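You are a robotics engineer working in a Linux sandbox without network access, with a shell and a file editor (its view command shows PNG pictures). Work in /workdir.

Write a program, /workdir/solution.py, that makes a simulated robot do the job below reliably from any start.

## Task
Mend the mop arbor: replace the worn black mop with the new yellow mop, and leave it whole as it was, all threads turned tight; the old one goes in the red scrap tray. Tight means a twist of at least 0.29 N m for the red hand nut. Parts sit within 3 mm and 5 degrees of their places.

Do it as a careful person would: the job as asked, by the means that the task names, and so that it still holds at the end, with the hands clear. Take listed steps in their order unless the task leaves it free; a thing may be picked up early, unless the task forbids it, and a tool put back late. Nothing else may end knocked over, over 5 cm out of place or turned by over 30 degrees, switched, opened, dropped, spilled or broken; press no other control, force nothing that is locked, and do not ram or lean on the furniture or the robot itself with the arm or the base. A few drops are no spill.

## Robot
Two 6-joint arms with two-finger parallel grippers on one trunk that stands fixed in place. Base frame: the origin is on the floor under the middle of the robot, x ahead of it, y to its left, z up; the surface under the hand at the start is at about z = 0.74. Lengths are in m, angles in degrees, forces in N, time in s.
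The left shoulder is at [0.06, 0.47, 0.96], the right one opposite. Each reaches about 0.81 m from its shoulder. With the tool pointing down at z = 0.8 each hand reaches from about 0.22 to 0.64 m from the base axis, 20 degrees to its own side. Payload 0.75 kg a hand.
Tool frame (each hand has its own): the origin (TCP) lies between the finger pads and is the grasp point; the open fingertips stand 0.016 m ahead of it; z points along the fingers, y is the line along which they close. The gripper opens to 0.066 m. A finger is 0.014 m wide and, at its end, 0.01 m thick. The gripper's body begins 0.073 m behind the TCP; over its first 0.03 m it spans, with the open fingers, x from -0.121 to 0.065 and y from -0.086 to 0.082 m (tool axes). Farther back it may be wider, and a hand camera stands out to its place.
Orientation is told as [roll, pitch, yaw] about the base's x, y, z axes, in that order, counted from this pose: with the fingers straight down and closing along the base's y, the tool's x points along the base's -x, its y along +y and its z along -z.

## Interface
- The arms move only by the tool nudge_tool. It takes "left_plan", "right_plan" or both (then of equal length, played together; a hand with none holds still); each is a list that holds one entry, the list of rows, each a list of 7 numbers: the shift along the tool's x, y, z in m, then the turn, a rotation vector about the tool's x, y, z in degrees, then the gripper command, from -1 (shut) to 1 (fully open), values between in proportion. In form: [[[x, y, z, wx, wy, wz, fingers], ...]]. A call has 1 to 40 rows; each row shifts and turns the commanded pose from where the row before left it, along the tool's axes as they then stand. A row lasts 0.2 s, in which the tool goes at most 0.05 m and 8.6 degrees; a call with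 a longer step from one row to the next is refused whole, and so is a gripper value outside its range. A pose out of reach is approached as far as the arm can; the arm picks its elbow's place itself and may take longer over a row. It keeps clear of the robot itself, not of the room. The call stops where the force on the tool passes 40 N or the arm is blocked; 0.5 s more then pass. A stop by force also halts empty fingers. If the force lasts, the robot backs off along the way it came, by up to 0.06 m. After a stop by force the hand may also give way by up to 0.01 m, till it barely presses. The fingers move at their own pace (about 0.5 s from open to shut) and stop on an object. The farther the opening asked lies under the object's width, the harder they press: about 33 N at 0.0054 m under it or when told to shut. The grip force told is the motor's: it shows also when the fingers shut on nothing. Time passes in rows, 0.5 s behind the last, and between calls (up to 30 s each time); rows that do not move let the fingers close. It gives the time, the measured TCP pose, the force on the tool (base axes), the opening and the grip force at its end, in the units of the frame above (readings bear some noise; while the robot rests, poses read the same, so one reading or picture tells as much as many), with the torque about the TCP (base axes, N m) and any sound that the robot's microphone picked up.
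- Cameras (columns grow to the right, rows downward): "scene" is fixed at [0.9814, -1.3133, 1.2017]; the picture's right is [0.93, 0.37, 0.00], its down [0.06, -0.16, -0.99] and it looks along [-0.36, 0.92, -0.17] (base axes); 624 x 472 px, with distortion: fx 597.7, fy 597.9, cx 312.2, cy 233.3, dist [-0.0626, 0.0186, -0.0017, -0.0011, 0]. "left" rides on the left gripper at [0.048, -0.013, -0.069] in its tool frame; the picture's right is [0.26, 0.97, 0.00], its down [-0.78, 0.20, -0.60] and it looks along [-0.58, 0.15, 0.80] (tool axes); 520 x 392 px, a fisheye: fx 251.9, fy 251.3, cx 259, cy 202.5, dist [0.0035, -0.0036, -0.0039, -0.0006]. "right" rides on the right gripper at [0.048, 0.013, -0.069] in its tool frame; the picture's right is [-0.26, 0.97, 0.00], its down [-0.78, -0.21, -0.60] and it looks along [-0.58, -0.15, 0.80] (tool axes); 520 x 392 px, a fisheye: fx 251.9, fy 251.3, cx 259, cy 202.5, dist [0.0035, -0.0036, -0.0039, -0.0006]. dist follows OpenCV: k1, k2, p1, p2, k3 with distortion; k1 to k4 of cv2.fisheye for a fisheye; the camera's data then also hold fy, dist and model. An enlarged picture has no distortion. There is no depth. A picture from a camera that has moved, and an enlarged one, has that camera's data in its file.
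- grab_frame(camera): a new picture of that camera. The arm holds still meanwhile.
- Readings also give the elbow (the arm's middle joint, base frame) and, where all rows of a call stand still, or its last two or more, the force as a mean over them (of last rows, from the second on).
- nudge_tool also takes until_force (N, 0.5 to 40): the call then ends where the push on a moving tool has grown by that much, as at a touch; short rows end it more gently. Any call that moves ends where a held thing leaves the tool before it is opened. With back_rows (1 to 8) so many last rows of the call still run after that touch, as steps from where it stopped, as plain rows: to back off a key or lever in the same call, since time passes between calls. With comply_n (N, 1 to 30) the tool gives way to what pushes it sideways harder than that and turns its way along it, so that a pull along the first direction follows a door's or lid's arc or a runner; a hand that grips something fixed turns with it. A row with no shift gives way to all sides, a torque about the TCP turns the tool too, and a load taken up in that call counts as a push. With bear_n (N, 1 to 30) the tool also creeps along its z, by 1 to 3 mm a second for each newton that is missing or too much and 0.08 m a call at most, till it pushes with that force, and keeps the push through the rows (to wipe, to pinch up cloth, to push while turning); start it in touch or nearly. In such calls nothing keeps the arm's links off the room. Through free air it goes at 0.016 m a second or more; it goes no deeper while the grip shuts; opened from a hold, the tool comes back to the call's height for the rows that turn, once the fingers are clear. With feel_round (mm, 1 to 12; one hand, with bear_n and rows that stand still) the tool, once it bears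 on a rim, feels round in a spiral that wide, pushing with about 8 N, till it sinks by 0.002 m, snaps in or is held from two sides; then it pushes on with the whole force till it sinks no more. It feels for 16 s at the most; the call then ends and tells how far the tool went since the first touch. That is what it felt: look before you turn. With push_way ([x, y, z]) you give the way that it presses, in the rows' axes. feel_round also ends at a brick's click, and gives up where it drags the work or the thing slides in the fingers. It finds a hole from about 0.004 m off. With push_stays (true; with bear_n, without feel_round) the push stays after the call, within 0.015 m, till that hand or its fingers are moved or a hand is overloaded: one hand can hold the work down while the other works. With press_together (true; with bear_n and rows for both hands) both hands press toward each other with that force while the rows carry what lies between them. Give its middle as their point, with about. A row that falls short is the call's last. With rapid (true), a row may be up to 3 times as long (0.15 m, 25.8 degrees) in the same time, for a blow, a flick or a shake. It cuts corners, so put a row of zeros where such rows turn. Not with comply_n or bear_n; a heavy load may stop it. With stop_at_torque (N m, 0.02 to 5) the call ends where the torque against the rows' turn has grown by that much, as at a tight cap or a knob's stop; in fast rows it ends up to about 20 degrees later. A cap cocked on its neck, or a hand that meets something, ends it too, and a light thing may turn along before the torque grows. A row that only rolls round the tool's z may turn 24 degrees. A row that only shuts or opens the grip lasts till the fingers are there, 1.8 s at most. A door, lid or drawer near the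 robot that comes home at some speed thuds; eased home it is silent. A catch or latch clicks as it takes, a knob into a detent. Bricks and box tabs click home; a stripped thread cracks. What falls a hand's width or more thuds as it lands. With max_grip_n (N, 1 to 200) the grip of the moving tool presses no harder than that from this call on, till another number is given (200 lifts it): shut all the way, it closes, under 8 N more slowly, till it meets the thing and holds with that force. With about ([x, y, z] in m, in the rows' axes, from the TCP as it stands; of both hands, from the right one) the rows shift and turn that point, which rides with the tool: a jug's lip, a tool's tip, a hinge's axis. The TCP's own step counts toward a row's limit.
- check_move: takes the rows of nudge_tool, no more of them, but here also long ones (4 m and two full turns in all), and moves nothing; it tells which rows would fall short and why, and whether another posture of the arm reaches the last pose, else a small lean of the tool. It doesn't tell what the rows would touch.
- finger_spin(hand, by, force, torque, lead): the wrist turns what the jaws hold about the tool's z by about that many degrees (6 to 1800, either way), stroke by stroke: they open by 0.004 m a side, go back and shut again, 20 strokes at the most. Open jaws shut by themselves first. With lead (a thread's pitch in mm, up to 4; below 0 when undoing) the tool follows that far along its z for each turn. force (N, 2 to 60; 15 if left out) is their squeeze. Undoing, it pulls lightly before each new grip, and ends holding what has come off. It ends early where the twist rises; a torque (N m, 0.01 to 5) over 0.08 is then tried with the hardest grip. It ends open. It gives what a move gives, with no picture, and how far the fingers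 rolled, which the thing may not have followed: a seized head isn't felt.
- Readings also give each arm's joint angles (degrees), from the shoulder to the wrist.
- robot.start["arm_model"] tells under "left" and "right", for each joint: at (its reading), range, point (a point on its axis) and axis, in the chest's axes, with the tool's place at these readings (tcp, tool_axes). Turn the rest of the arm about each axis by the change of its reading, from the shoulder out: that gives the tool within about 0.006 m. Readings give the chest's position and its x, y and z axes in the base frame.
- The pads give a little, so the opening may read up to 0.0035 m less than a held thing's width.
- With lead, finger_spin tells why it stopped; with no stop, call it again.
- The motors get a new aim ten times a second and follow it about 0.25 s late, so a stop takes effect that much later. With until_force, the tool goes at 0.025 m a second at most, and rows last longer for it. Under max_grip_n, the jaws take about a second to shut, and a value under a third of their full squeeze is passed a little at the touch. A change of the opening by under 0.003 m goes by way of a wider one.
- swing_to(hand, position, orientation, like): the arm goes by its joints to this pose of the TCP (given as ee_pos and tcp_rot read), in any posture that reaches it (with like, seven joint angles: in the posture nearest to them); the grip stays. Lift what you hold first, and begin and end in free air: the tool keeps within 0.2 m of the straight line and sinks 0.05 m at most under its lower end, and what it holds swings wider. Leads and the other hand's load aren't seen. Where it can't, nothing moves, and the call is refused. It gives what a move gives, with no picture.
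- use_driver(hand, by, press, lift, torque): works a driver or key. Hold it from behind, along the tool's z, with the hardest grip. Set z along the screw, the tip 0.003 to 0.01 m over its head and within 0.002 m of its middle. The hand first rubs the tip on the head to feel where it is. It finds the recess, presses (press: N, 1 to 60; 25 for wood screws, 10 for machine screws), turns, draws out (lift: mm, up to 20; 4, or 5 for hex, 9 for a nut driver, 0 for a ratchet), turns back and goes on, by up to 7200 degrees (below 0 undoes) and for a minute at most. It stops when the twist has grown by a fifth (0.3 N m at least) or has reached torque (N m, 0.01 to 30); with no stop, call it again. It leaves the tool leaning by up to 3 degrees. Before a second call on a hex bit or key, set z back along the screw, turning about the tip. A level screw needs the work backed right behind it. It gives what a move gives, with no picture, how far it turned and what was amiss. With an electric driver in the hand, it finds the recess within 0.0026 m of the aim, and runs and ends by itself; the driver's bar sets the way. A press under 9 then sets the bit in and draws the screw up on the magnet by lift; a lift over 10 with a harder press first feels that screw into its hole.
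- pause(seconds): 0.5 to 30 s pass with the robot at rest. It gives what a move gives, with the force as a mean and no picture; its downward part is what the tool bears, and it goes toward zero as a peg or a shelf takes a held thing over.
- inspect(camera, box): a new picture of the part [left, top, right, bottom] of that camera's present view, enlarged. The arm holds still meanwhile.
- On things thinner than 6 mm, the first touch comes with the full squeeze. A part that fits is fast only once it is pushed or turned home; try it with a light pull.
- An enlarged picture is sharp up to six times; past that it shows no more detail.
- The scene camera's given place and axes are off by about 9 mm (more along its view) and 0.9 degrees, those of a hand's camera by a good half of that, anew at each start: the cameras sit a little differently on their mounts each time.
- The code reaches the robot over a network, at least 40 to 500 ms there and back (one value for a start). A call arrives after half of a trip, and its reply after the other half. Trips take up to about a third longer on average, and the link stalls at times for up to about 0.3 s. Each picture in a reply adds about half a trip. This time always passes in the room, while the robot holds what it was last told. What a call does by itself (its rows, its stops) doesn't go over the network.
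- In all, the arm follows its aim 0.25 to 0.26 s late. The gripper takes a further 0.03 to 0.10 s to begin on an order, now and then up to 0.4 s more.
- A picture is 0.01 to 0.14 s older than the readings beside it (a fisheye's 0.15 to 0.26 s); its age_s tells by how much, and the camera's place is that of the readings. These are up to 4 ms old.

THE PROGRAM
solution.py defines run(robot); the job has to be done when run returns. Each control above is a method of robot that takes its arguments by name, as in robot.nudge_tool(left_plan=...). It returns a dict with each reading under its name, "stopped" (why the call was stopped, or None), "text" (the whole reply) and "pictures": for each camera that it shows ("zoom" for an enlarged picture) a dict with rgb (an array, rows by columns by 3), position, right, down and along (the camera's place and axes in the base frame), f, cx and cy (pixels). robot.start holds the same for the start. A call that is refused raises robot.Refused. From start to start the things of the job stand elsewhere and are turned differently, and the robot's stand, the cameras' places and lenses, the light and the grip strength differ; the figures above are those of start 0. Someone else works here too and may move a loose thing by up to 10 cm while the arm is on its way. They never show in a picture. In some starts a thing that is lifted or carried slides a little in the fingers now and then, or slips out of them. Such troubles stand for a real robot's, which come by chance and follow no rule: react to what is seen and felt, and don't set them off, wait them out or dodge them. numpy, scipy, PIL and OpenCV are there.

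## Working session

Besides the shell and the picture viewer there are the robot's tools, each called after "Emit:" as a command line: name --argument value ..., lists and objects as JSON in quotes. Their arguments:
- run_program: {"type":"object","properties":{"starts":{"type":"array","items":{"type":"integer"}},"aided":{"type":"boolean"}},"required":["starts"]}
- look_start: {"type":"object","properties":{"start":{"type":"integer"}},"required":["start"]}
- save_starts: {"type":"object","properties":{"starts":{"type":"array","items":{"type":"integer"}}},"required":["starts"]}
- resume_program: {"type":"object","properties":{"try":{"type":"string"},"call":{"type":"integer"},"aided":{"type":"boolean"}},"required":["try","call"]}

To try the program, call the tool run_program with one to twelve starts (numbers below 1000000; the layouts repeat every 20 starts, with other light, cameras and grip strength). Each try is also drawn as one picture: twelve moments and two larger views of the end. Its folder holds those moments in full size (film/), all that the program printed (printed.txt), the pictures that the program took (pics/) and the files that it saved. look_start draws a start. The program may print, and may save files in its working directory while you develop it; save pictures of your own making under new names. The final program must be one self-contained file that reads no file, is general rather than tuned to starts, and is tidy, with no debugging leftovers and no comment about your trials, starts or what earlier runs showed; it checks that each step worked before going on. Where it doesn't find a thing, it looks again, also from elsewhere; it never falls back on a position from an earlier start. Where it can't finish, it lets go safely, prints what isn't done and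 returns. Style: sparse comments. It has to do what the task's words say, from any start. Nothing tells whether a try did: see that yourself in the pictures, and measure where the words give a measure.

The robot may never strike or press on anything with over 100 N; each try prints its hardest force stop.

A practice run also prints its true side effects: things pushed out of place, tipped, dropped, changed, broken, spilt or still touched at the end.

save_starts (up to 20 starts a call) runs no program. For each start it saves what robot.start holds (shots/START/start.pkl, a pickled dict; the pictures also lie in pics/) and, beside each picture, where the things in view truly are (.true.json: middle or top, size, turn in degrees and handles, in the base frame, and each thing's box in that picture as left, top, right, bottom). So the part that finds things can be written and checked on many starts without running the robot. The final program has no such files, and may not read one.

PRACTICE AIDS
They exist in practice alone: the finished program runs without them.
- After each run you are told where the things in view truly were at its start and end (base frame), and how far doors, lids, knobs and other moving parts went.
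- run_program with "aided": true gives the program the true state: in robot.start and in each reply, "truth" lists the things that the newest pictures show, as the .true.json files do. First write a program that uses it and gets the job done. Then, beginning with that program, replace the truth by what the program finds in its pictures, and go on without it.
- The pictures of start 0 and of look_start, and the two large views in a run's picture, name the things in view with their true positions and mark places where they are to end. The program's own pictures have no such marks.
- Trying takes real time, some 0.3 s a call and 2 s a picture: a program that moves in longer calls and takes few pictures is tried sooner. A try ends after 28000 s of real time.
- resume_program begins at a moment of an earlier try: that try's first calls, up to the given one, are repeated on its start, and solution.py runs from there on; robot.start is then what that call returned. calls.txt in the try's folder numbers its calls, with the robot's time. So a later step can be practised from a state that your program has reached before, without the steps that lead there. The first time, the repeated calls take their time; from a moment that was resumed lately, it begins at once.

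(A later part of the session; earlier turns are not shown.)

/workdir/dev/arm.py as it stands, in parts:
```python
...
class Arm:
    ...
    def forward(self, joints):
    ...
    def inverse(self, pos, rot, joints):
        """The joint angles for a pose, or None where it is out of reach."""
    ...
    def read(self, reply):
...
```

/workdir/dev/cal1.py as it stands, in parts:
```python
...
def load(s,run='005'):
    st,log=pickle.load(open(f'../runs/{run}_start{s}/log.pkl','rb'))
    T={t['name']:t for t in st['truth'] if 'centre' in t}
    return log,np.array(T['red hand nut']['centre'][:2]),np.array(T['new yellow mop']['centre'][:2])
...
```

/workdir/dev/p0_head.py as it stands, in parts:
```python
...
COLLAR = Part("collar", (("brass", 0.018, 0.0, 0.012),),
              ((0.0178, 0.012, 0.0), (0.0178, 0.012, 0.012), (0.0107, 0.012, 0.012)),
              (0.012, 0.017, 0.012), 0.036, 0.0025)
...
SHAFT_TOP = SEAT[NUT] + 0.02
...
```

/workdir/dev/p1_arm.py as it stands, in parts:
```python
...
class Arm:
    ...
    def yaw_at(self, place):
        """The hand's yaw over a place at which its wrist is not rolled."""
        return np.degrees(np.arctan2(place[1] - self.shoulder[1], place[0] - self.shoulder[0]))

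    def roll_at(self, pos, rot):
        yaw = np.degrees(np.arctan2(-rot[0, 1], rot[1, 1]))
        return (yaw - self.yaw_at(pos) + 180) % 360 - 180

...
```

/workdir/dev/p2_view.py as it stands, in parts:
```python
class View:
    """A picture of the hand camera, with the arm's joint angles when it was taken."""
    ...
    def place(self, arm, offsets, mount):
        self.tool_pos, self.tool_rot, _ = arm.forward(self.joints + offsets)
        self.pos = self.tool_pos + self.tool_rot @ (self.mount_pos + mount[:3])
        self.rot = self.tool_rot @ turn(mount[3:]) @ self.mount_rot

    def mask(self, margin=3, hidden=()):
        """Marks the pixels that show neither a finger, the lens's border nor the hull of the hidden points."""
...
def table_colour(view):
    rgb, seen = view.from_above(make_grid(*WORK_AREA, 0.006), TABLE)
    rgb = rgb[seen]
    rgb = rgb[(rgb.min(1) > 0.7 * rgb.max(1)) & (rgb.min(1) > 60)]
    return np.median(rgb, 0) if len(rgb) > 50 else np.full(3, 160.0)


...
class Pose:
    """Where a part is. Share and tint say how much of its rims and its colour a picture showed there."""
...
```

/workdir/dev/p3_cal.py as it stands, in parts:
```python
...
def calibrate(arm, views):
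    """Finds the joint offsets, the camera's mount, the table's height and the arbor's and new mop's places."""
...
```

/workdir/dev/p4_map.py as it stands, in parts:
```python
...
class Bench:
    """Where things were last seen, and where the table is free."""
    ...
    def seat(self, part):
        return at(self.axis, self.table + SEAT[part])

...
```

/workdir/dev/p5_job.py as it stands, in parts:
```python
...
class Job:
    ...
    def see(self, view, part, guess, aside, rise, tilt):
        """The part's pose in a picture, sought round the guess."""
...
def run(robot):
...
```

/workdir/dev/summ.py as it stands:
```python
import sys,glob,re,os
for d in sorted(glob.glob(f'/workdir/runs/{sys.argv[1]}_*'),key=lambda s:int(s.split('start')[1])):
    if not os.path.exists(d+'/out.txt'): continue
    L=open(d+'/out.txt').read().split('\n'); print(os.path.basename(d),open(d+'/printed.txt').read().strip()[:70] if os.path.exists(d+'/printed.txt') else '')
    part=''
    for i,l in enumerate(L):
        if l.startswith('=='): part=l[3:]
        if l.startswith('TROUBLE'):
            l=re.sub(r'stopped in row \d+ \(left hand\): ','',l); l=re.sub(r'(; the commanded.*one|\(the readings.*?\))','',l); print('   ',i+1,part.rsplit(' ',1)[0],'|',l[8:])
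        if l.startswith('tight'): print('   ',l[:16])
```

Emit:
run_program --starts '[28,30]' --aided true

```text
start 28: the program ran to its end; ended at 1008 s after 703 calls; force stops 1, the hardest at 42 N; side effects: none; picture: runs/031_start28/film.png
truly, at the start (base frame, m): brown arbor mop middle [0.347, 0.126, 0.781], turned -45.0 degrees; new yellow mop middle [0.304, 0.347, 0.751], turned 31.0 degrees; blue arbor mop middle [0.347, 0.126, 0.825], turned -45.0 degrees; white arbor mop middle [0.347, 0.126, 0.847], turned -45.0 degrees; steel clamp flange middle [0.347, 0.126, 0.864], turned -45.0 degrees; brass collar middle [0.347, 0.126, 0.876], turned -45.0 degrees; red hand nut middle [0.347, 0.126, 0.891], turned -45.0 degrees; worn black mop middle [0.347, 0.126, 0.803], turned -45.0 degrees; red scrap tray top [0.587, 0.084, 0.744], turned -45.0 degrees; red scrap tray middle [0.587, 0.084, 0.755], turned -45.0 degrees
truly, at the end (base frame, m): brown arbor mop middle [0.346, 0.125, 0.781], turned -45.0 degrees; new yellow mop middle [0.346, 0.126, 0.803], turned 8.0 degrees; blue arbor mop middle [0.346, 0.126, 0.825], turned 33.0 degrees; white arbor mop middle [0.346, 0.126, 0.847], turned -64.0 degrees; steel clamp flange middle [0.347, 0.127, 0.864], turned -55.0 degrees; brass collar middle [0.346, 0.126, 0.876], turned -111.0 degrees; red hand nut middle [0.347, 0.126, 0.891], turned -167.0 degrees; worn black mop middle [0.585, 0.082, 0.755], turned -31.0 degrees; red scrap tray top [0.587, 0.084, 0.744], turned -45.0 degrees; red scrap tray middle [0.587, 0.084, 0.755], turned -45.0 degrees; leaflet middle [0.654, 0.458, 0.873], turned -43.0 degrees
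The yellow mop is on, the nut is tight and the black mop is in the scrap tray.

start 30: the program ran to its end; ended at 846 s after 596 calls; force stops 0; side effects: none; picture: runs/031_start30/film.png
truly, at the start (base frame, m): brown arbor mop middle [0.347, 0.126, 0.781], turned -45.0 degrees; new yellow mop middle [0.298, 0.433, 0.751], turned -92.0 degrees; blue arbor mop middle [0.347, 0.126, 0.825], turned -45.0 degrees; white arbor mop middle [0.347, 0.126, 0.847], turned -45.0 degrees; steel clamp flange middle [0.347, 0.126, 0.864], turned -45.0 degrees; brass collar middle [0.347, 0.126, 0.876], turned -45.0 degrees; red hand nut middle [0.347, 0.126, 0.891], turned -45.0 degrees; worn black mop middle [0.347, 0.126, 0.803], turned -45.0 degrees; red scrap tray top [0.587, 0.084, 0.744], turned -45.0 degrees; leaflet middle [0.642, 0.474, 0.873], turned -47.0 degrees
truly, at the end (base frame, m): brown arbor mop middle [0.346, 0.125, 0.781], turned -45.0 degrees; new yellow mop middle [0.346, 0.126, 0.803], turned -132.0 degrees; blue arbor mop middle [0.346, 0.126, 0.825], turned -126.0 degrees; white arbor mop middle [0.346, 0.126, 0.847], turned 159.0 degrees; steel clamp flange middle [0.346, 0.127, 0.864], turned -52.0 degrees; brass collar middle [0.346, 0.126, 0.876], turned 36.0 degrees; red hand nut middle [0.347, 0.126, 0.891], turned -168.0 degrees; worn black mop middle [0.585, 0.086, 0.755], turned -29.0 degrees; red scrap tray top [0.587, 0.084, 0.744], turned -45.0 degrees; red scrap tray middle [0.587, 0.084, 0.755], turned -45.0 degrees; leaflet middle [0.642, 0.474, 0.873], turned -47.0 degrees
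The yellow mop is on, the nut is tight and the black mop is in the scrap tray.
```

```bash
cd /workdir/runs; ls 030_start30/pics | grep png | tr '\n' ' '; echo; cat 030_start30/pics/004_left.json; echo; ls 030_start28/pics | grep png | tail -70 | tr '\n' ' '; cat ../dev/mont.py; python3 ../dev/summ.py 031; grep -n "collar" -A1 031_start30/out.txt | head -40 | cut -c1-220
```

```text
000_left.png 000_right.png 000_scene.png 004_left.png 008_left.png 012_left.png 015_left.png 019_left.png 022_left.png 026_left.png 030_left.png 033_left.png 037_left.png 040_left.png 044_left.png 047_left.png 055_left.png 107_left.png 118_left.png 123_left.png 127_left.png 134_left.png 143_left.png 147_left.png 152_left.png 158_left.png 166_left.png 170_left.png 175_left.png 181_left.png 186_left.png 193_left.png 198_left.png 202_left.png 208_left.png 217_left.png 221_left.png 226_left.png 232_left.png 241_left.png 245_left.png 249_left.png 256_left.png 263_left.png 267_left.png 272_left.png 278_left.png 286_left.png 290_left.png 294_left.png 300_left.png 309_left.png 313_left.png 317_left.png 324_left.png 332_left.png 336_left.png 341_left.png 347_left.png 354_left.png 358_left.png 363_left.png 369_left.png 376_left.png 380_left.png 385_left.png 391_left.png 
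{"position": [0.3511, 0.3198, 1.128], "right": [0.1848, 0.9805, 0.0663], "down": [0.9071, -0.1962, 0.3725], "along": [0.3783, -0.0087, -0.9256], "f": 251.9, "cx": 259.0, "cy": 202.5, "fy": 251.3, "dist": [0.0035, -0.0036, -0.0039, -0.0006], "model": "fisheye", "age_s": 0.247}
409_left.png 413_left.png 419_left.png 427_left.png 439_left.png 444_left.png 450_left.png 454_left.png 458_left.png 464_left.png 474_left.png 479_left.png 486_left.png 490_left.png 497_left.png 501_left.png 506_left.png 511_left.png 515_left.png 519_left.png 526_left.png 531_left.png 536_left.png 544_left.png 548_left.png 553_left.png 559_left.png 564_left.png 570_left.png 577_left.png 580_left.png 587_left.png 592_left.png 594_left.png 598_left.png 603_left.png 607_left.png 611_left.png 616_left.png 622_left.png 631_left.png 637_left.png 639_left.png 645_left.png 651_left.png 655_left.png 659_left.png 661_left.png 667_left.png 672_left.png 674_left.png 681_left.png 686_left.png 688_left.png 694_left.png 699_left.png 703_left.png 708_left.png 713_left.png 719_left.png 724_left.png 728_left.png 732_left.png 737_left.png 741_left.png 743_left.png 749_left.png 754_left.png 756_left.png 762_left.png import sys,cv2,numpy as np,os
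out,cols,w=sys.argv[1],int(sys.argv[2]),int(sys.argv[3]); fs=sys.argv[4:]
ims=[]
for f in fs:
    i=cv2.imread(f); s=w/max(i.shape[:2]); i=cv2.resize(i,None,fx=s,fy=s,interpolation=cv2.INTER_AREA if s<1 else cv2.INTER_CUBIC)
    cv2.putText(i,os.path.basename(f)[:-4],(3,14),0,0.45,(0,255,255),1); ims.append(i)
h=max(i.shape[0] for i in ims)
ims=[cv2.copyMakeBorder(i,0,h-i.shape[0],0,w-i.shape[1],0) for i in ims]
while len(ims)%cols: ims.append(np.zeros_like(ims[0]))
cv2.imwrite(out,np.vstack([np.hstack(ims[i:i+cols]) for i in range(0,len(ims),cols)]))
031_start28 The yellow mop is on, the nut is tight and the black mop is in the scr
    245 collar 0 | the held thing left the tool 675.0 [0.508  0.2749 0.9215]
    268 collar 1 | the force on the tool passed its limit at 42 N  735.5 [0.4609 0.3138 0.755 ]
    tight 0.73 0.15 
031_start30 The yellow mop is on, the nut is tight and the black mop is in the scr
    tight 0.70 0.16 
23:== collar 0 135.8
24:spot collar [0.372  0.327  0.7421]
25:  see 17 collar [0.3443 0.129  0.8711] tilt 0.4 share 0.67 tint 0.76 moved [ 0.9 -0.3 -1.1] err [ 0.9 -0.3 -1.1] true tilt 0
26:  see 18 collar [0.3442 0.1288 0.8702] tilt 1.6 share 0.68 tint 0.81 moved [-0.1 -0.2 -0.9] err [ 0.8 -0.3 -1.9] true tilt 0
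27-down [-0.8 -2.  -0.8] t 150.4 pos [0.3461 0.1293 0.8896] z [0.2 0.3] F [ 1.7 -1.1 -0.5] gap 0.0659 q6 0 
--
34:  see 19 collar [0.3704 0.3272 0.791 ] tilt 2.2 share 0.92 tint 1.00 moved [-0.4  1.2  0.2] err [ 1.5  0.8 -1.2] true tilt 2
35-  held [ 0.9  0.9 19.4] 0.0015
--
37:== collar 1 171.4
38-  grip axes 0 0 0.0373
39:  see 20 collar [0.373  0.3277 0.7397] tilt 1.3 share 0.88 tint 1.00 moved [ 0.4 -0.2 -2.9] err [ 1.8  1.3 -2.5] true tilt 0
40-== clamp flange 0 174.7
--
222:== collar 0 591.4
223-  grip axes 0 0 0.0373
224:  see 69 collar [0.3736 0.3286 0.7365] tilt 2.5 share 0.19 tint 0.00 moved [ 0.5  0.9 -3.2] err [15.1 99.3 -5.6] true tilt 0
225:  see 69 collar [0.3772 0.3363 0.7433] tilt 9.1 share 0.19 tint 0.00 moved [4.1 8.6 3.6] err [ 17.5 106.9   1.1] true tilt 0
226:  see 70 collar [0.4664 0.2761 0.7177] tilt 25.2 share 0.52 tint 0.99 moved [  2.4  -3.9 -24.4] err [110.2  46.7 -25. ] true tilt 0
227:  see 70 collar [0.7053 0.0719 0.7437] tilt 38.8 share 0.16 tint 0.00 moved [-8.7 -4.1  1.6] err [ 349.3 -160.2    0.3] true tilt 0
228:  see 70 collar [0.329  0.232  0.8629] tilt 36.3 share 0.47 tint 0.65 moved [ 3.  20.  12.8] err [-29.   -0.9 119.6] true tilt 0
229:  seec 70 collar [0.4655 0.2796 0.7367] tilt 111.2 share 0.68 tint 0.75 moved [ 1.4  1.1 -5.4] err [111.7  47.6 -13.6] true tilt 0
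230:  see 70 collar [0.3282 0.1614 0.8897] tilt 0.6 share 0.34 tint 0.00 moved [-15.1  32.2  17.6] err [-30.5 -68.  147.6] true tilt 0
231:  see 70 collar [0.3434 0.1292 0.8921] tilt 0.1 share 0.00 tint 0.00 moved [-0.  -0.1 -0. ] err [ -15.4 -100.2  150. ] true tilt 0
232:  see 70 collar [0.3434 0.1292 0.912 ] tilt 0.6 share 0.00 tint 0.00 moved [-0.  -0.1 -0.1] err [ -15.3 -100.2  169.9] true tilt 0
233:  see 71 collar [0.4577 0.2798 0.7265] tilt 33.0 share 0.53 tint 0.95 moved [ -4.3  -2.2 -15.7] err [102.2  50.6 -16.6] true tilt 0
234:  see 71 collar [0.3578 0.229  0.7397] tilt 8.3 share 0.88 tint 0.19 moved [-0.2 -1.  -2.4] err [-0.5  0.4 -2.4] true tilt 0
235:  see 71 collar [0.3798 0.2182 0.8716] tilt 36.7 share 0.45 tint 0.56 moved [ 7.8 12.2 21.4] err [ 18.8 -14.  128.3] true tilt 0
236:  seec 71 collar [0.3547 0.2199 0.7339] tilt 90.0 share 0.27 tint 0.50 moved [ 0.7  1.3 -8.2] err [ -6.8 -14.7 -14.2] true tilt 0
237:  seec 71 collar [0.4698 0.28   0.7289] tilt 37.6 share 0.63 tint 0.72 moved [  7.   -0.7 -13.2] err [107.4  51.  -14.5] true tilt 0
238:  see 71 collar [0.3435 0.1293 0.872 ] tilt 0.0 share 0.00 tint 0.00 moved [ 0.1  0.1 -0.1] err [ -15.3 -100.   129.9] true tilt 0
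239:  see 71 collar [0.3434 0.1293 0.892 ] tilt 0.0 share 0.00 tint 0.00 moved [ 0.   0.  -0.1] err [ -15.3 -100.1  149.9] true tilt 0
240:  see 71 collar [0.3434 0.129  0.9119] tilt 0.2 share 0.00 tint 0.00 moved [ 0.  -0.2 -0.2] err [ -15.3 -100.4  169.8] true tilt 0
241:  see 72 collar [0.3576 0.2201 0.7308] tilt 20.1 share 0.88 tint 0.62 moved [ -0.4  -7.9 -11.3] err [ -1.   -7.2 -11.7] true tilt 0
242:  see 72 collar [0.4633 0.2752 0.7231] tilt 19.9 share 0.46 tint 0.79 moved [  3.3  -2.8 -19.1] err [106.3  44.7 -19.4] true tilt 0
243:  see 72 collar [0.5885 0.1662 0.8606] tilt 34.0 share 0.99 tint 0.00 moved [-123.5   90.2  118.5] err [232.2 -65.5 117.5] true tilt 0
244:  see 72 collar [ 0.3157 -0.0769  0.7309] tilt 6.3 share 0.51 tint 0.00 moved [ -2.3  -8.9 -11.2] err [ -43.3 -305.7  -11.3] true tilt 0
245:  seec 72 collar [0.3499 0.2246 0.7601] tilt 90.0 share 0.55 tint 0.73 moved [-3.6 -1.  18. ] err [-4.1 -1.  12. ] true tilt 0
246:  seec 72 collar [0.4628 0.2772 0.7368] tilt 109.4 share 0.53 tint 0.64 moved [-1.3 -1.4 -5.3] err [107.9  43.7 -13.3] true tilt 0
247:  see 72 collar [0.3489 0.1775 0.917 ] tilt 24.0 share 0.67 tint 0.00 moved [ 5.6 48.2 44.9] err [ -9.7 -49.5 174.3] true tilt 0
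```

```bash
cd /workdir/runs; P=030_start30/pics; python3 ../dev/mont.py /tmp/a.png 3 520 $P/{134,143,147,152,158,166}_left.png; P=030_start28/pics; python3 ../dev/mont.py /tmp/b.png 3 520 $P/{732,737,741,743,749,762}_left.png; sed -n 125,175p 030_start30/calls.txt | tr '\n' ';'
```

```text
125 168.6 s nudge_tool;126 169.4 s nudge_tool;127 170.1 s nudge_tool;128 170.2 s grab_frame;129 171.7 s nudge_tool;130 172.8 s nudge_tool;131 173.8 s nudge_tool;132 174.8 s nudge_tool;133 175.5 s nudge_tool;134 175.6 s grab_frame;135 177.4 s nudge_tool;136 178.7 s nudge_tool;137 180.2 s nudge_tool;138 181.6 s nudge_tool;139 182.5 s nudge_tool;140 183.4 s nudge_tool;141 183.4 s grab_frame;142 184.9 s nudge_tool;143 186.9 s nudge_tool;144 187.7 s nudge_tool;145 187.7 s grab_frame;146 189.8 s nudge_tool;147 190.8 s nudge_tool;148 191.6 s nudge_tool;149 191.6 s grab_frame;150 193.1 s nudge_tool;151 194.1 s nudge_tool;152 195.0 s nudge_tool;153 196.0 s nudge_tool;154 196.8 s nudge_tool;155 196.9 s grab_frame;156 198.4 s nudge_tool;157 199.6 s nudge_tool;158 200.4 s nudge_tool;159 200.4 s grab_frame;160 202.3 s nudge_tool;161 203.6 s nudge_tool;162 204.6 s nudge_tool;163 206.0 s nudge_tool;164 206.9 s nudge_tool;165 207.7 s nudge_tool;166 207.7 s grab_frame;167 209.1 s nudge_tool;168 211.0 s nudge_tool;169 211.8 s nudge_tool;170 211.8 s grab_frame;171 214.0 s nudge_tool;172 215.0 s nudge_tool;173 215.8 s nudge_tool;174 215.8 s grab_frame;175 217.4 s nudge_tool;
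```

View /tmp/a.png

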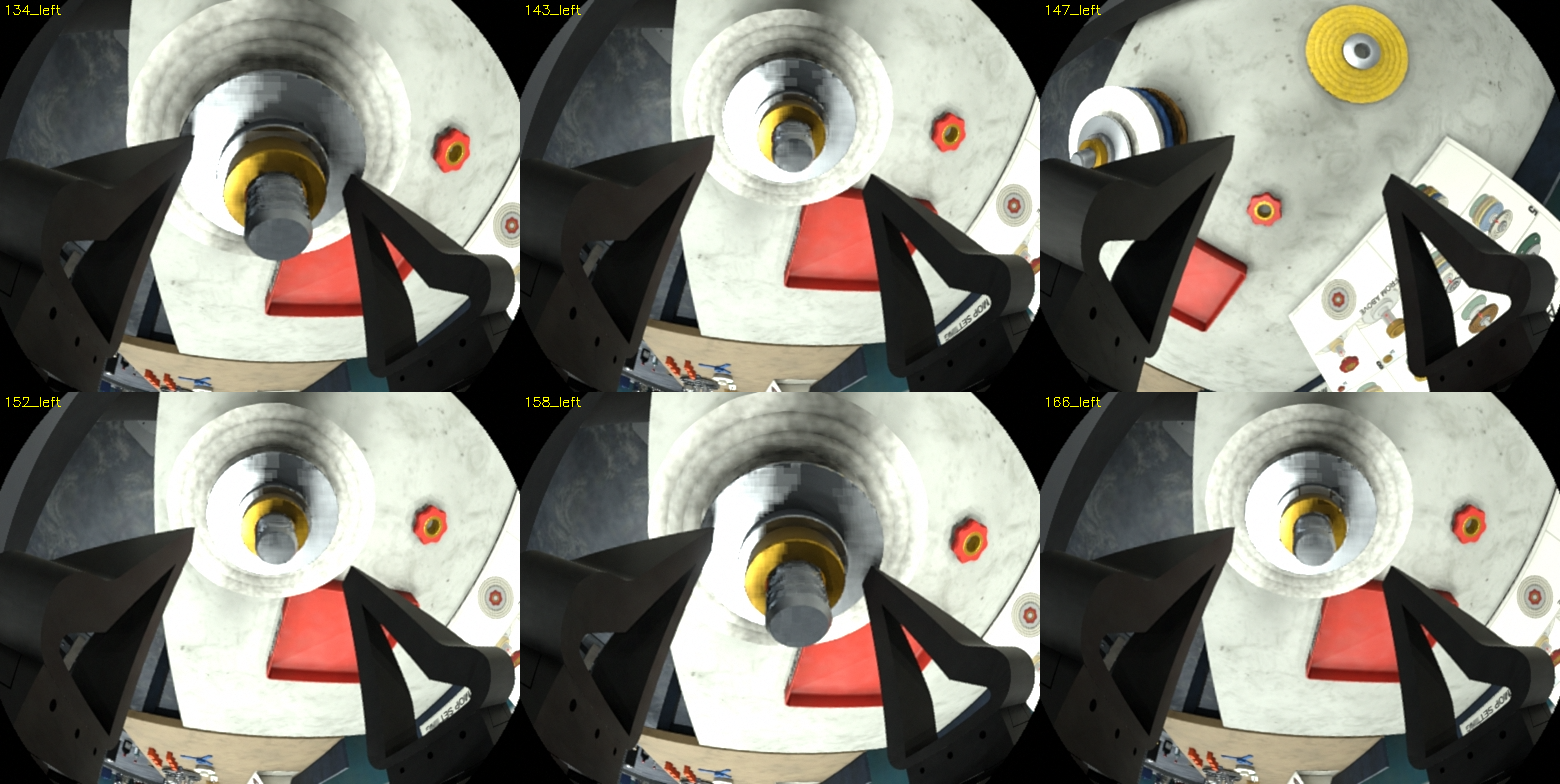

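View /tmp/b.png

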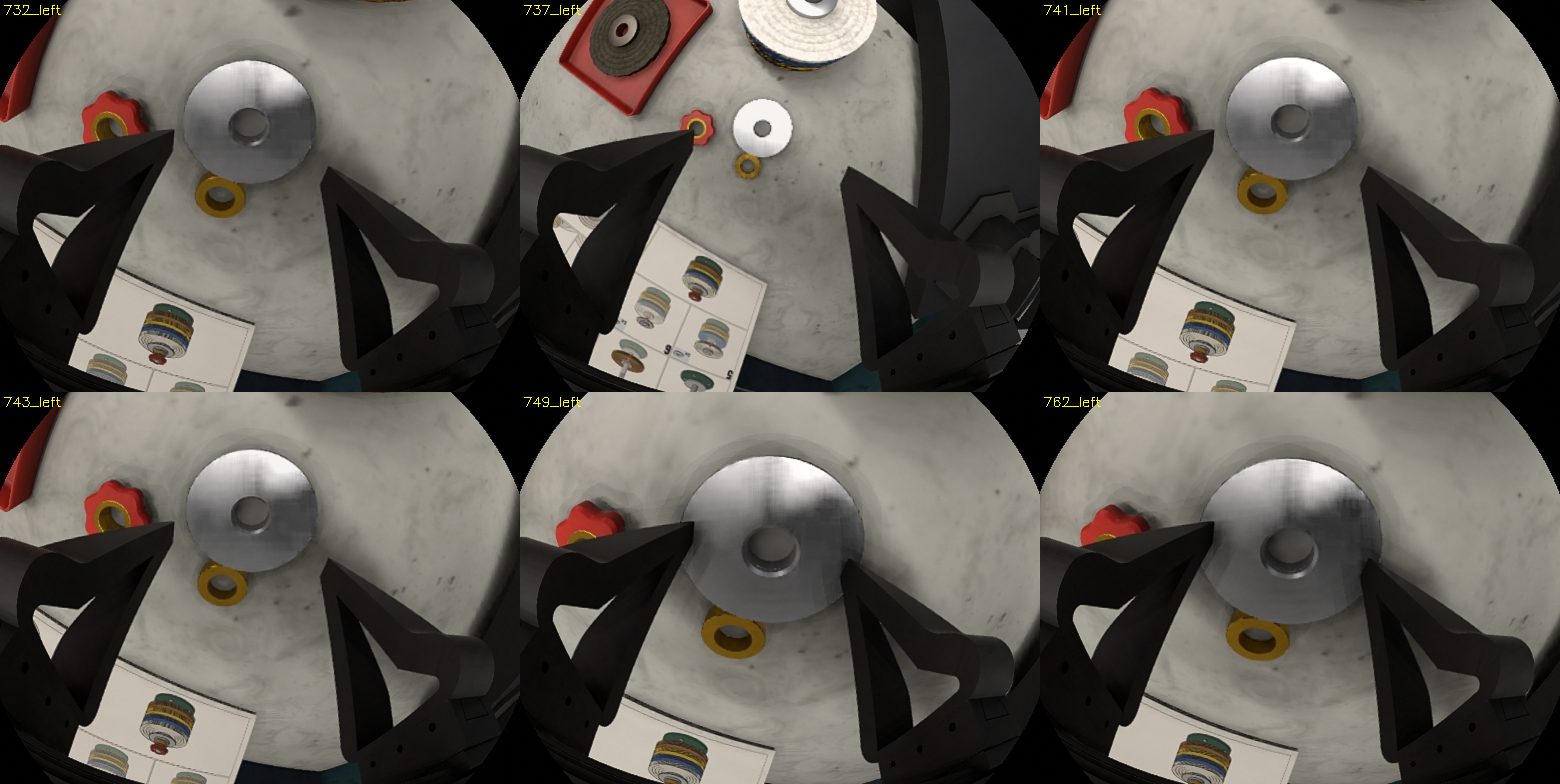

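```bash
cd /workdir/runs; P=030_start28/pics; python3 ../dev/mont.py /tmp/b.png 4 390 $P/{553,559,564,570,577,580,587,592}_left.png; grep -v -E "nudge_tool$|grab_frame$" 030_start28/calls.txt | head; awk 'NR>=505 && NR<=560' 030_start28/calls.txt | tr '\n' ';' | sed 's/nudge_tool/n/g'; grep -n "TROUBLE" */out.txt | grep -E "left the tool|slipped" | grep -v -E "^02[238]|^01[6789]" | cut -c1-150
```

```text
505 691.7 s n;506 696.2 s n;507 698.4 s n;508 699.2 s n;509 699.2 s grab_frame;510 703.0 s n;511 704.2 s n;512 706.5 s n;513 707.2 s n;514 707.4 s grab_frame;515 710.2 s n;516 711.2 s n;517 712.3 s n;518 713.3 s n;519 714.1 s n;520 714.2 s grab_frame;521 715.4 s n;522 716.4 s n;523 719.0 s n;524 722.3 s n;525 723.1 s n;526 723.2 s grab_frame;527 725.8 s n;528 726.6 s n;529 726.7 s grab_frame;530 729.4 s n;531 730.5 s n;532 731.6 s n;533 732.6 s n;534 733.6 s n;535 734.4 s n;536 734.5 s grab_frame;537 735.8 s n;538 738.6 s n;539 741.8 s n;540 742.6 s n;541 742.7 s grab_frame;542 745.2 s n;543 745.3 s grab_frame;544 748.2 s n;545 752.3 s n;546 753.1 s n;547 753.2 s grab_frame;548 761.2 s n;549 763.5 s n;550 764.3 s n;551 764.4 s grab_frame;552 767.3 s n;553 768.5 s n;554 769.3 s n;555 769.4 s grab_frame;556 773.7 s n;557 776.0 s n;558 776.8 s n;559 776.9 s grab_frame;560 780.0 s n;020_start1/out.txt:157:TROUBLE stopped in row 8 (left hand): the held thing left the tool; the commanded pose is now the measured one 474.7 [0.3681 0.
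021_start9/out.txt:22:TROUBLE stopped in row 9 (left hand): the held thing left the tool; the commanded pose is now the measured one 151.9 [0.3333 0.3
024_start15/out.txt:53:TROUBLE stopped in row 2 (left hand): the held thing left the tool; the commanded pose is now the measured one 246.0 [0.3528 0.
024_start15/out.txt:80:TROUBLE stopped in row 8 (left hand): the held thing left the tool; the commanded pose is now the measured one 299.8 [0.3458 0.
024_start15/out.txt:96:TROUBLE stopped in row 8 (left hand): the held thing left the tool; the commanded pose is now the measured one 358.0 [0.3041 0.
025_start7/out.txt:160:TROUBLE stopped in row 5 (left hand): the held thing left the tool; the commanded pose is now the measured one 543.1 [0.3515 0.
031_start28/out.txt:245:TROUBLE stopped in row 10 (left hand): the held thing left the tool; the commanded pose is now the measured one 675.0 [0.508  
```

View /tmp/b.png

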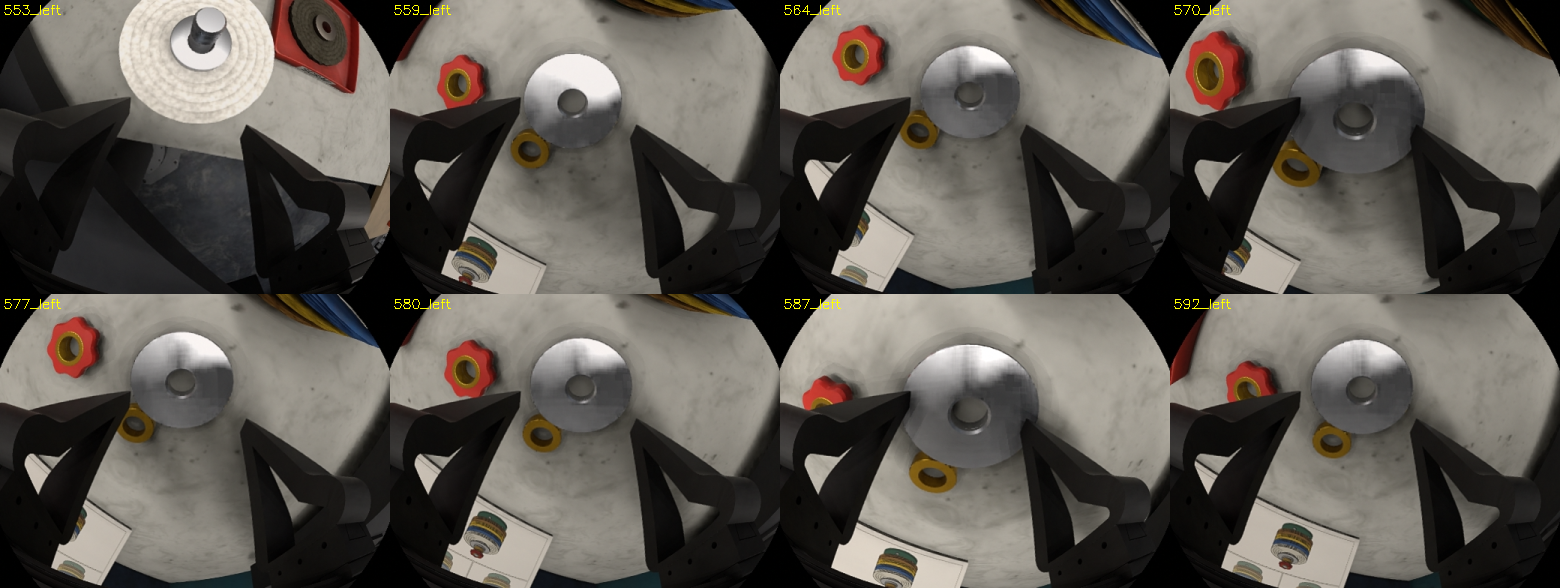

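```bash
cd /workdir/runs; P=030_start28/pics; python3 ../dev/mont.py /tmp/b.png 4 390 $P/{474,479,486,490,497,501,506,511}_left.png; awk 'NR>=440 && NR<=505' 030_start28/calls.txt | tr '\n' ';' | sed 's/nudge_tool/n/g'; ls 030_start28/pics/*left.png | cat -n | sed -n 66,90p | awk '{printf "%s:%s ",$1,substr($2,18,3)}'; grep -n grab 030_start28/calls.txt | cat -n | sed -n 65,90p | awk '{printf "%s:%s ",$1+1,$2}'
```

```text
440 582.7 s n;441 584.1 s n;442 584.9 s n;443 585.0 s grab_frame;444 587.7 s n;445 590.6 s n;446 592.0 s n;447 595.1 s n;448 597.4 s n;449 598.2 s n;450 598.3 s grab_frame;451 601.2 s n;452 604.6 s n;453 605.5 s n;454 605.6 s grab_frame;455 612.4 s n;456 614.6 s n;457 615.4 s n;458 615.5 s grab_frame;459 619.4 s n;460 620.8 s n;461 623.0 s n;462 623.8 s n;463 623.9 s grab_frame;464 626.8 s n;465 630.7 s n;466 631.5 s n;467 631.6 s grab_frame;468 637.6 s n;469 639.9 s n;470 640.6 s n;471 640.8 s grab_frame;472 643.9 s n;473 644.9 s n;474 645.9 s n;475 646.9 s n;476 647.6 s n;477 647.8 s grab_frame;478 649.4 s n;479 650.4 s n;480 651.4 s n;481 652.2 s n;482 652.2 s grab_frame;483 653.8 s n;484 654.7 s n;485 655.7 s n;486 656.7 s n;487 656.8 s grab_frame;488 658.0 s n;489 659.0 s n;490 660.4 s n;491 661.8 s n;492 664.4 s n;493 667.7 s n;494 668.5 s n;495 668.6 s grab_frame;496 671.5 s n;497 673.4 s n;498 674.4 s n;499 674.5 s grab_frame;500 682.4 s n;501 683.4 s n;502 684.2 s n;503 684.3 s grab_frame;504 687.3 s n;505 691.7 s n;66:474 67:479 68:486 69:490 70:497 71:501 72:506 73:511 74:515 75:519 76:526 77:531 78:536 79:544 80:548 81:553 82:559 83:564 84:570 85:577 86:580 87:587 88:592 89:594 90:598 66:428:428 67:433:433 68:439:439 69:443:443 70:450:450 71:454:454 72:458:458 73:463:463 74:467:467 75:471:471 76:477:477 77:482:482 78:487:487 79:495:495 80:499:499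 81:503:503 82:509:509 83:514:514 84:520:520 85:526:526 86:529:529 87:536:536 88:541:541 89:543:543 90:547:547 91:551:551 
```

View /tmp/b.png

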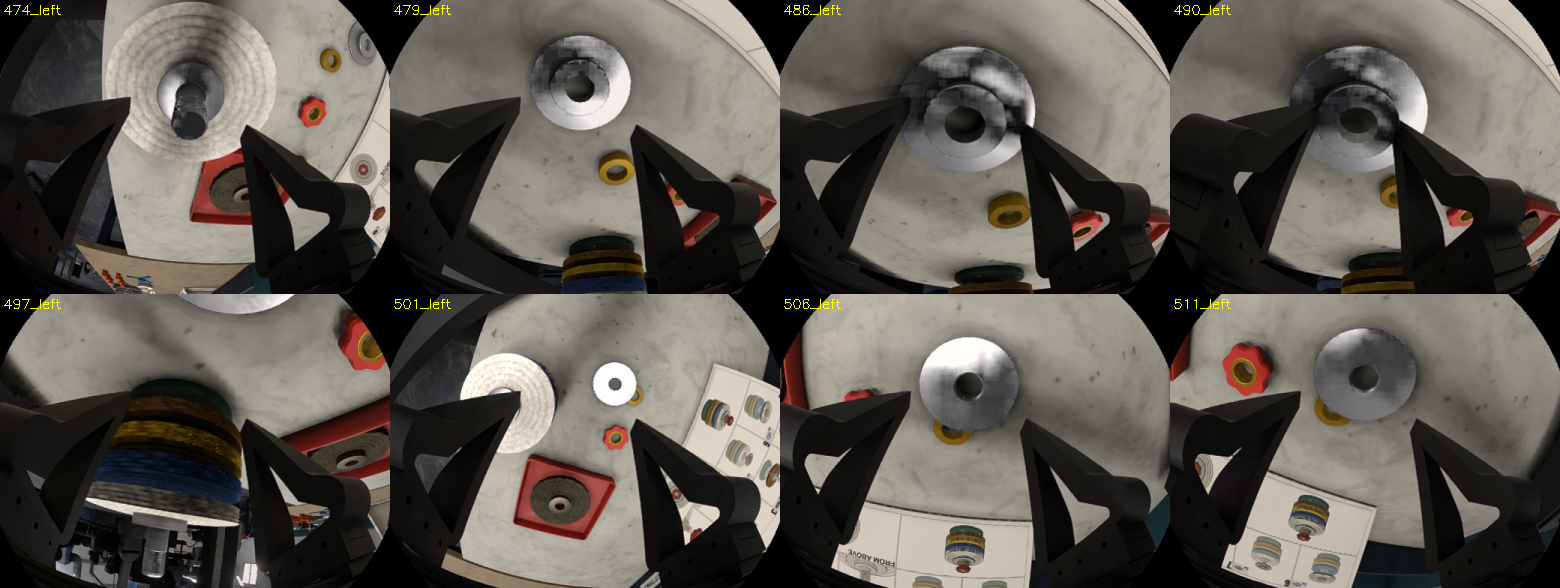

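Emit:
save_starts --starts '[28,30]'

```text
shots/28: start.pkl, pics/000_scene.true.json, pics/000_right.true.json, pics/000_left.true.json
shots/30: start.pkl, pics/000_scene.true.json, pics/000_right.true.json, pics/000_left.true.json
```

```bash
cd /workdir/dev; cat t22.py | head -40; cat > rep.py <<'E'
# replays the pictures of a clean run offline
import sys,glob,json,pickle,cv2,numpy as np,types
src=''.join(open(f'/workdir/dev/{n}.py').read()+'\n\n' for n in ['p0_head','p1_arm','p2_view','p3_cal','p4_map','p5_job'])
VERBOSE=[False]
def note(*a):
    if VERBOSE[0]: print(*a)
note_send=note_keep=note_frame=note_view=note_arm=lambda *a,**k:None
def note_pose(part,p,g,tag=''):
    note('  see',tag,part.name,p.foot,'tilt %.1f share %.2f tint %.2f'%(p.tilt,p.share,p.tint))
exec(src)
np.set_printoptions(precision=4,suppress=True,linewidth=200)
class Rep:
    def __init__(s,run,n=11):
        st=int(run.split('start')[1]); s.start=pickle.load(open(f'/workdir/shots/{st}/start.pkl','rb'))
        s.job=job=Job(types.SimpleNamespace(start=s.start)); s.arm=arm=job.arm; s.dir=f'/workdir/runs/{run}/pics/'
        v=View(s.start['pictures']['left'],arm); s.mp,s.mr=v.mount_pos,v.mount_rot
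        s.names=[int(f.split('/')[-1].split('_')[0]) for f in glob.glob(s.dir+'*_left.png')]; s.names.sort()
        views=[s.view(k) for k in s.names[1:n+1]]
        arm.offsets,job.mount,table,axis,new=calibrate(arm,views)
        job.white=np.median([v.white for v in views[:5]],0); job.bench=Bench(views,table,axis,new); job.high=table+SHAFT_TOP+0.06
    def view(s,k,gap=0.066):
        p=json.load(open(s.dir+'%03d_left.json'%k)); p['rgb']=cv2.imread(s.dir+'%03d_left.png'%k)[...,::-1].copy(); arm=s.arm
        p['position']=np.array(p['position'])
        R=Rotation.from_matrix(np.stack([p['right'],p['down'],p['along']],1)).as_matrix()@s.mr.T; pos=p['position']-R@s.mp
        arm.read_pos,arm.read_rot,arm.gap=pos,R,gap
        arm.joints=arm.inverse(pos,R,np.radians([-arm.yaw_at(pos),15,85,0,80,arm.roll_at(pos,R)]))
        arm.pos,arm.rot,_=arm.forward(arm.joints+arm.offsets)
        v=View(p,arm); v.place(arm,arm.offsets,s.job.mount); v.mask(); v.white=table_colour(v) if s.job.white is None else s.job.white
        return v
E
```

```text
from tb import *
import glob
def blue(v,part,p):
    inner,outer,level=part.band; radii=np.tile(np.linspace(inner,outer,5)[1:-1],12)[:,None]
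    rgb,seen=v.sample(v.project((p.foot+radii*ring(p.up,36)+level*p.up)[None])); rgb=rgb[seen]/v.white+0.02
    x=rgb[:,2]/rgb[:,0]
    return [np.median(x)]+[np.clip((x-l)/0.03+0.5,0,1).mean() for l in (1.02,1.03,1.04)]
R={}
for run in sorted(sum([glob.glob(f'/workdir/runs/{a}_*') for a in sys.argv[1:]],[])):
    run=run.split('/')[-1]; arm,V,S,K=load_sees(run)
    M=truth_map([V[i] for i in range(9)],K); top=K['table']+SHAFT_TOP; done=set(); W=np.median([table_colour(V[i]) for i in range(5)],0)
    for n,k in S:
        part=PARTS[k['part']]
        if part not in (WHITE,FLANGE,BLACK) or n in done: continue
        v=V[n]; t=truth_of(v,part)
        if t is None or t['tilt']>6: continue
        foot=M(t['centre'])-part.height/2*Z
        if norm(k['pose'][0]-foot)>0.005: continue
        on='held' if v.gap<0.06 else 'shaft' if norm(foot[:2]-K['axis'])<0.005 else 'table'
        done.add(n); v.white=W
        v.mask(3,[np.vstack([at(K['axis'],z)+0.0105*ring(Z,8) for z in (foot[2]+0.02,top)])] if on=='shaft' else [])
        p=Pose(k['pose'][0]+0.02*Z*(part is not FLANGE),Z)
        R.setdefault((part.name,on),[]).append(blue(v,FLANGE,p))
for k,x in sorted(R.items()): x=np.array(x); print(k,len(x),'min',x.min(0).round(3),'med',np.median(x,0).round(3),'max',x.max(0).round(3))
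```

```bash
cd /workdir/dev; cat > r1.py <<'E'
from rep import *
r=Rep('030_start30'); b=r.job.bench; print(b.table,b.axis,np.degrees(r.arm.offsets),r.job.mount)
VERBOSE[0]=True
pose=Pose(b.seat(COLLAR),Z); print('seat',pose.foot)
for k,a in ((127,(0.01,0.006,6)),(134,(0.007,0.004,5)),(143,(0.01,0.006,6)),(152,(0.01,0.006,6)),(158,(0.007,0.004,5)),(166,(0.01,0.006,6)),(175,(0.01,0.006,6)),(181,(0.007,0.004,5))):
    v=r.view(k); print(k,v.tool_pos,end=''); pose=r.job.see(v,COLLAR,pose,*a)
E
OMP_NUM_THREADS=1 python3 r1.py; sed -n 20,33p ../runs/031_start30/out.txt | cut -c1-200;  grep calibrated ../runs/031_start30/out.txt
```

```text
0.7289285302084066 [0.3428 0.1271] [-0.      0.4159  0.0866 -1.671   1.9825  2.4544] [-0.0001 -0.0066  0.0027 -0.0082 -0.0009 -0.0013]
seat [0.3428 0.1271 0.8589]
127 [0.3442 0.1242 0.9284]  see  collar [0.342  0.1279 0.8576] tilt 0.1 share 0.78 tint 0.96
134 [0.3421 0.1284 0.8734]  see  collar [0.3417 0.1285 0.8579] tilt 1.5 share 0.80 tint 1.00
143 [0.342  0.1265 0.9252]  see  collar [0.3415 0.1281 0.8578] tilt 0.5 share 0.81 tint 0.95
152 [0.3405 0.126  0.9266]  see  collar [0.3416 0.128  0.858 ] tilt 0.6 share 0.73 tint 0.98
158 [0.3414 0.129  0.8757]  see  collar [0.3413 0.1294 0.8578] tilt 2.6 share 0.92 tint 1.00
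166 [0.3406 0.1273 0.9264]  see  collar [0.3413 0.1286 0.8576] tilt 0.8 share 0.74 tint 1.00
175 [0.3403 0.1287 0.9264]  see  collar [0.3395 0.1304 0.8583] tilt 0.5 share 0.72 tint 0.97
181 [0.3388 0.1315 0.8757]  see  collar [0.3408 0.1296 0.858 ] tilt 2.3 share 0.87 tint 1.00
== hand nut 1 132.7
  grip axes 0 0 0.0333
  see 15 hand nut [0.464  0.281  0.7392] tilt 0.8 share 0.92 tint 1.00 moved [ 1.2 -0.8 -2.1] err [ 2.7  0.9 -2.9] true tilt 0
== collar 0 135.8
spot collar [0.372  0.327  0.7421]
  see 17 collar [0.3443 0.129  0.8711] tilt 0.4 share 0.67 tint 0.76 moved [ 0.9 -0.3 -1.1] err [ 0.9 -0.3 -1.1] true tilt 0
  see 18 collar [0.3442 0.1288 0.8702] tilt 1.6 share 0.68 tint 0.81 moved [-0.1 -0.2 -0.9] err [ 0.8 -0.3 -1.9] true tilt 0
down [-0.8 -2.  -0.8] t 150.4 pos [0.3461 0.1293 0.8896] z [0.2 0.3] F [ 1.7 -1.1 -0.5] gap 0.0659 q6 0 
gripped t 153.0 pos [0.344  0.1283 0.8897] z [0.5 0.8] F [ 0.5 -1.8  0.4] gap 0.0347 q6 0 
slide 4.4 of 6.0 [-0.4 -0.6] t 154.0 pos [0.3435 0.128  0.8941] z [-1.1  1.7] F [-6.5  6.9 -1.1] gap 0.0347 q6 0 
slide 9.3 of 12.0 [-0.6 -0.4] t 155.3 pos [0.3433 0.1282 0.9034] z [-1.5  1.6] F [ 0.1  0.4 -7.1] gap 0.0347 q6 0 
slide 12.3 of 12.0 [-0.6 -0.4] t 156.7 pos [0.3432 0.1284 0.9157] z [-1.1  1.2] F [ 0.7 -2.3 -7.2] gap 0.0347 q6 0 
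slide 11.9 of 12.0 [-0.2  1.1] t 158.1 pos [0.3437 0.1297 0.9276] z [-1.1  1.6] F [-0.2  0.3 -6.1] gap 0.0347 q6 0 
  set down (0.0, 0, 0) -1.8249
calibrated 16 19 0.3576 [-0.   0.1 -0.4 -1.9  2.7  2.3] [-0.5 -4.5 -4.3] [-0.1285 -0.1642 -0.0562] [0.3434 0.1293 0.8841] [0.2924 0.436  0.7421]
```

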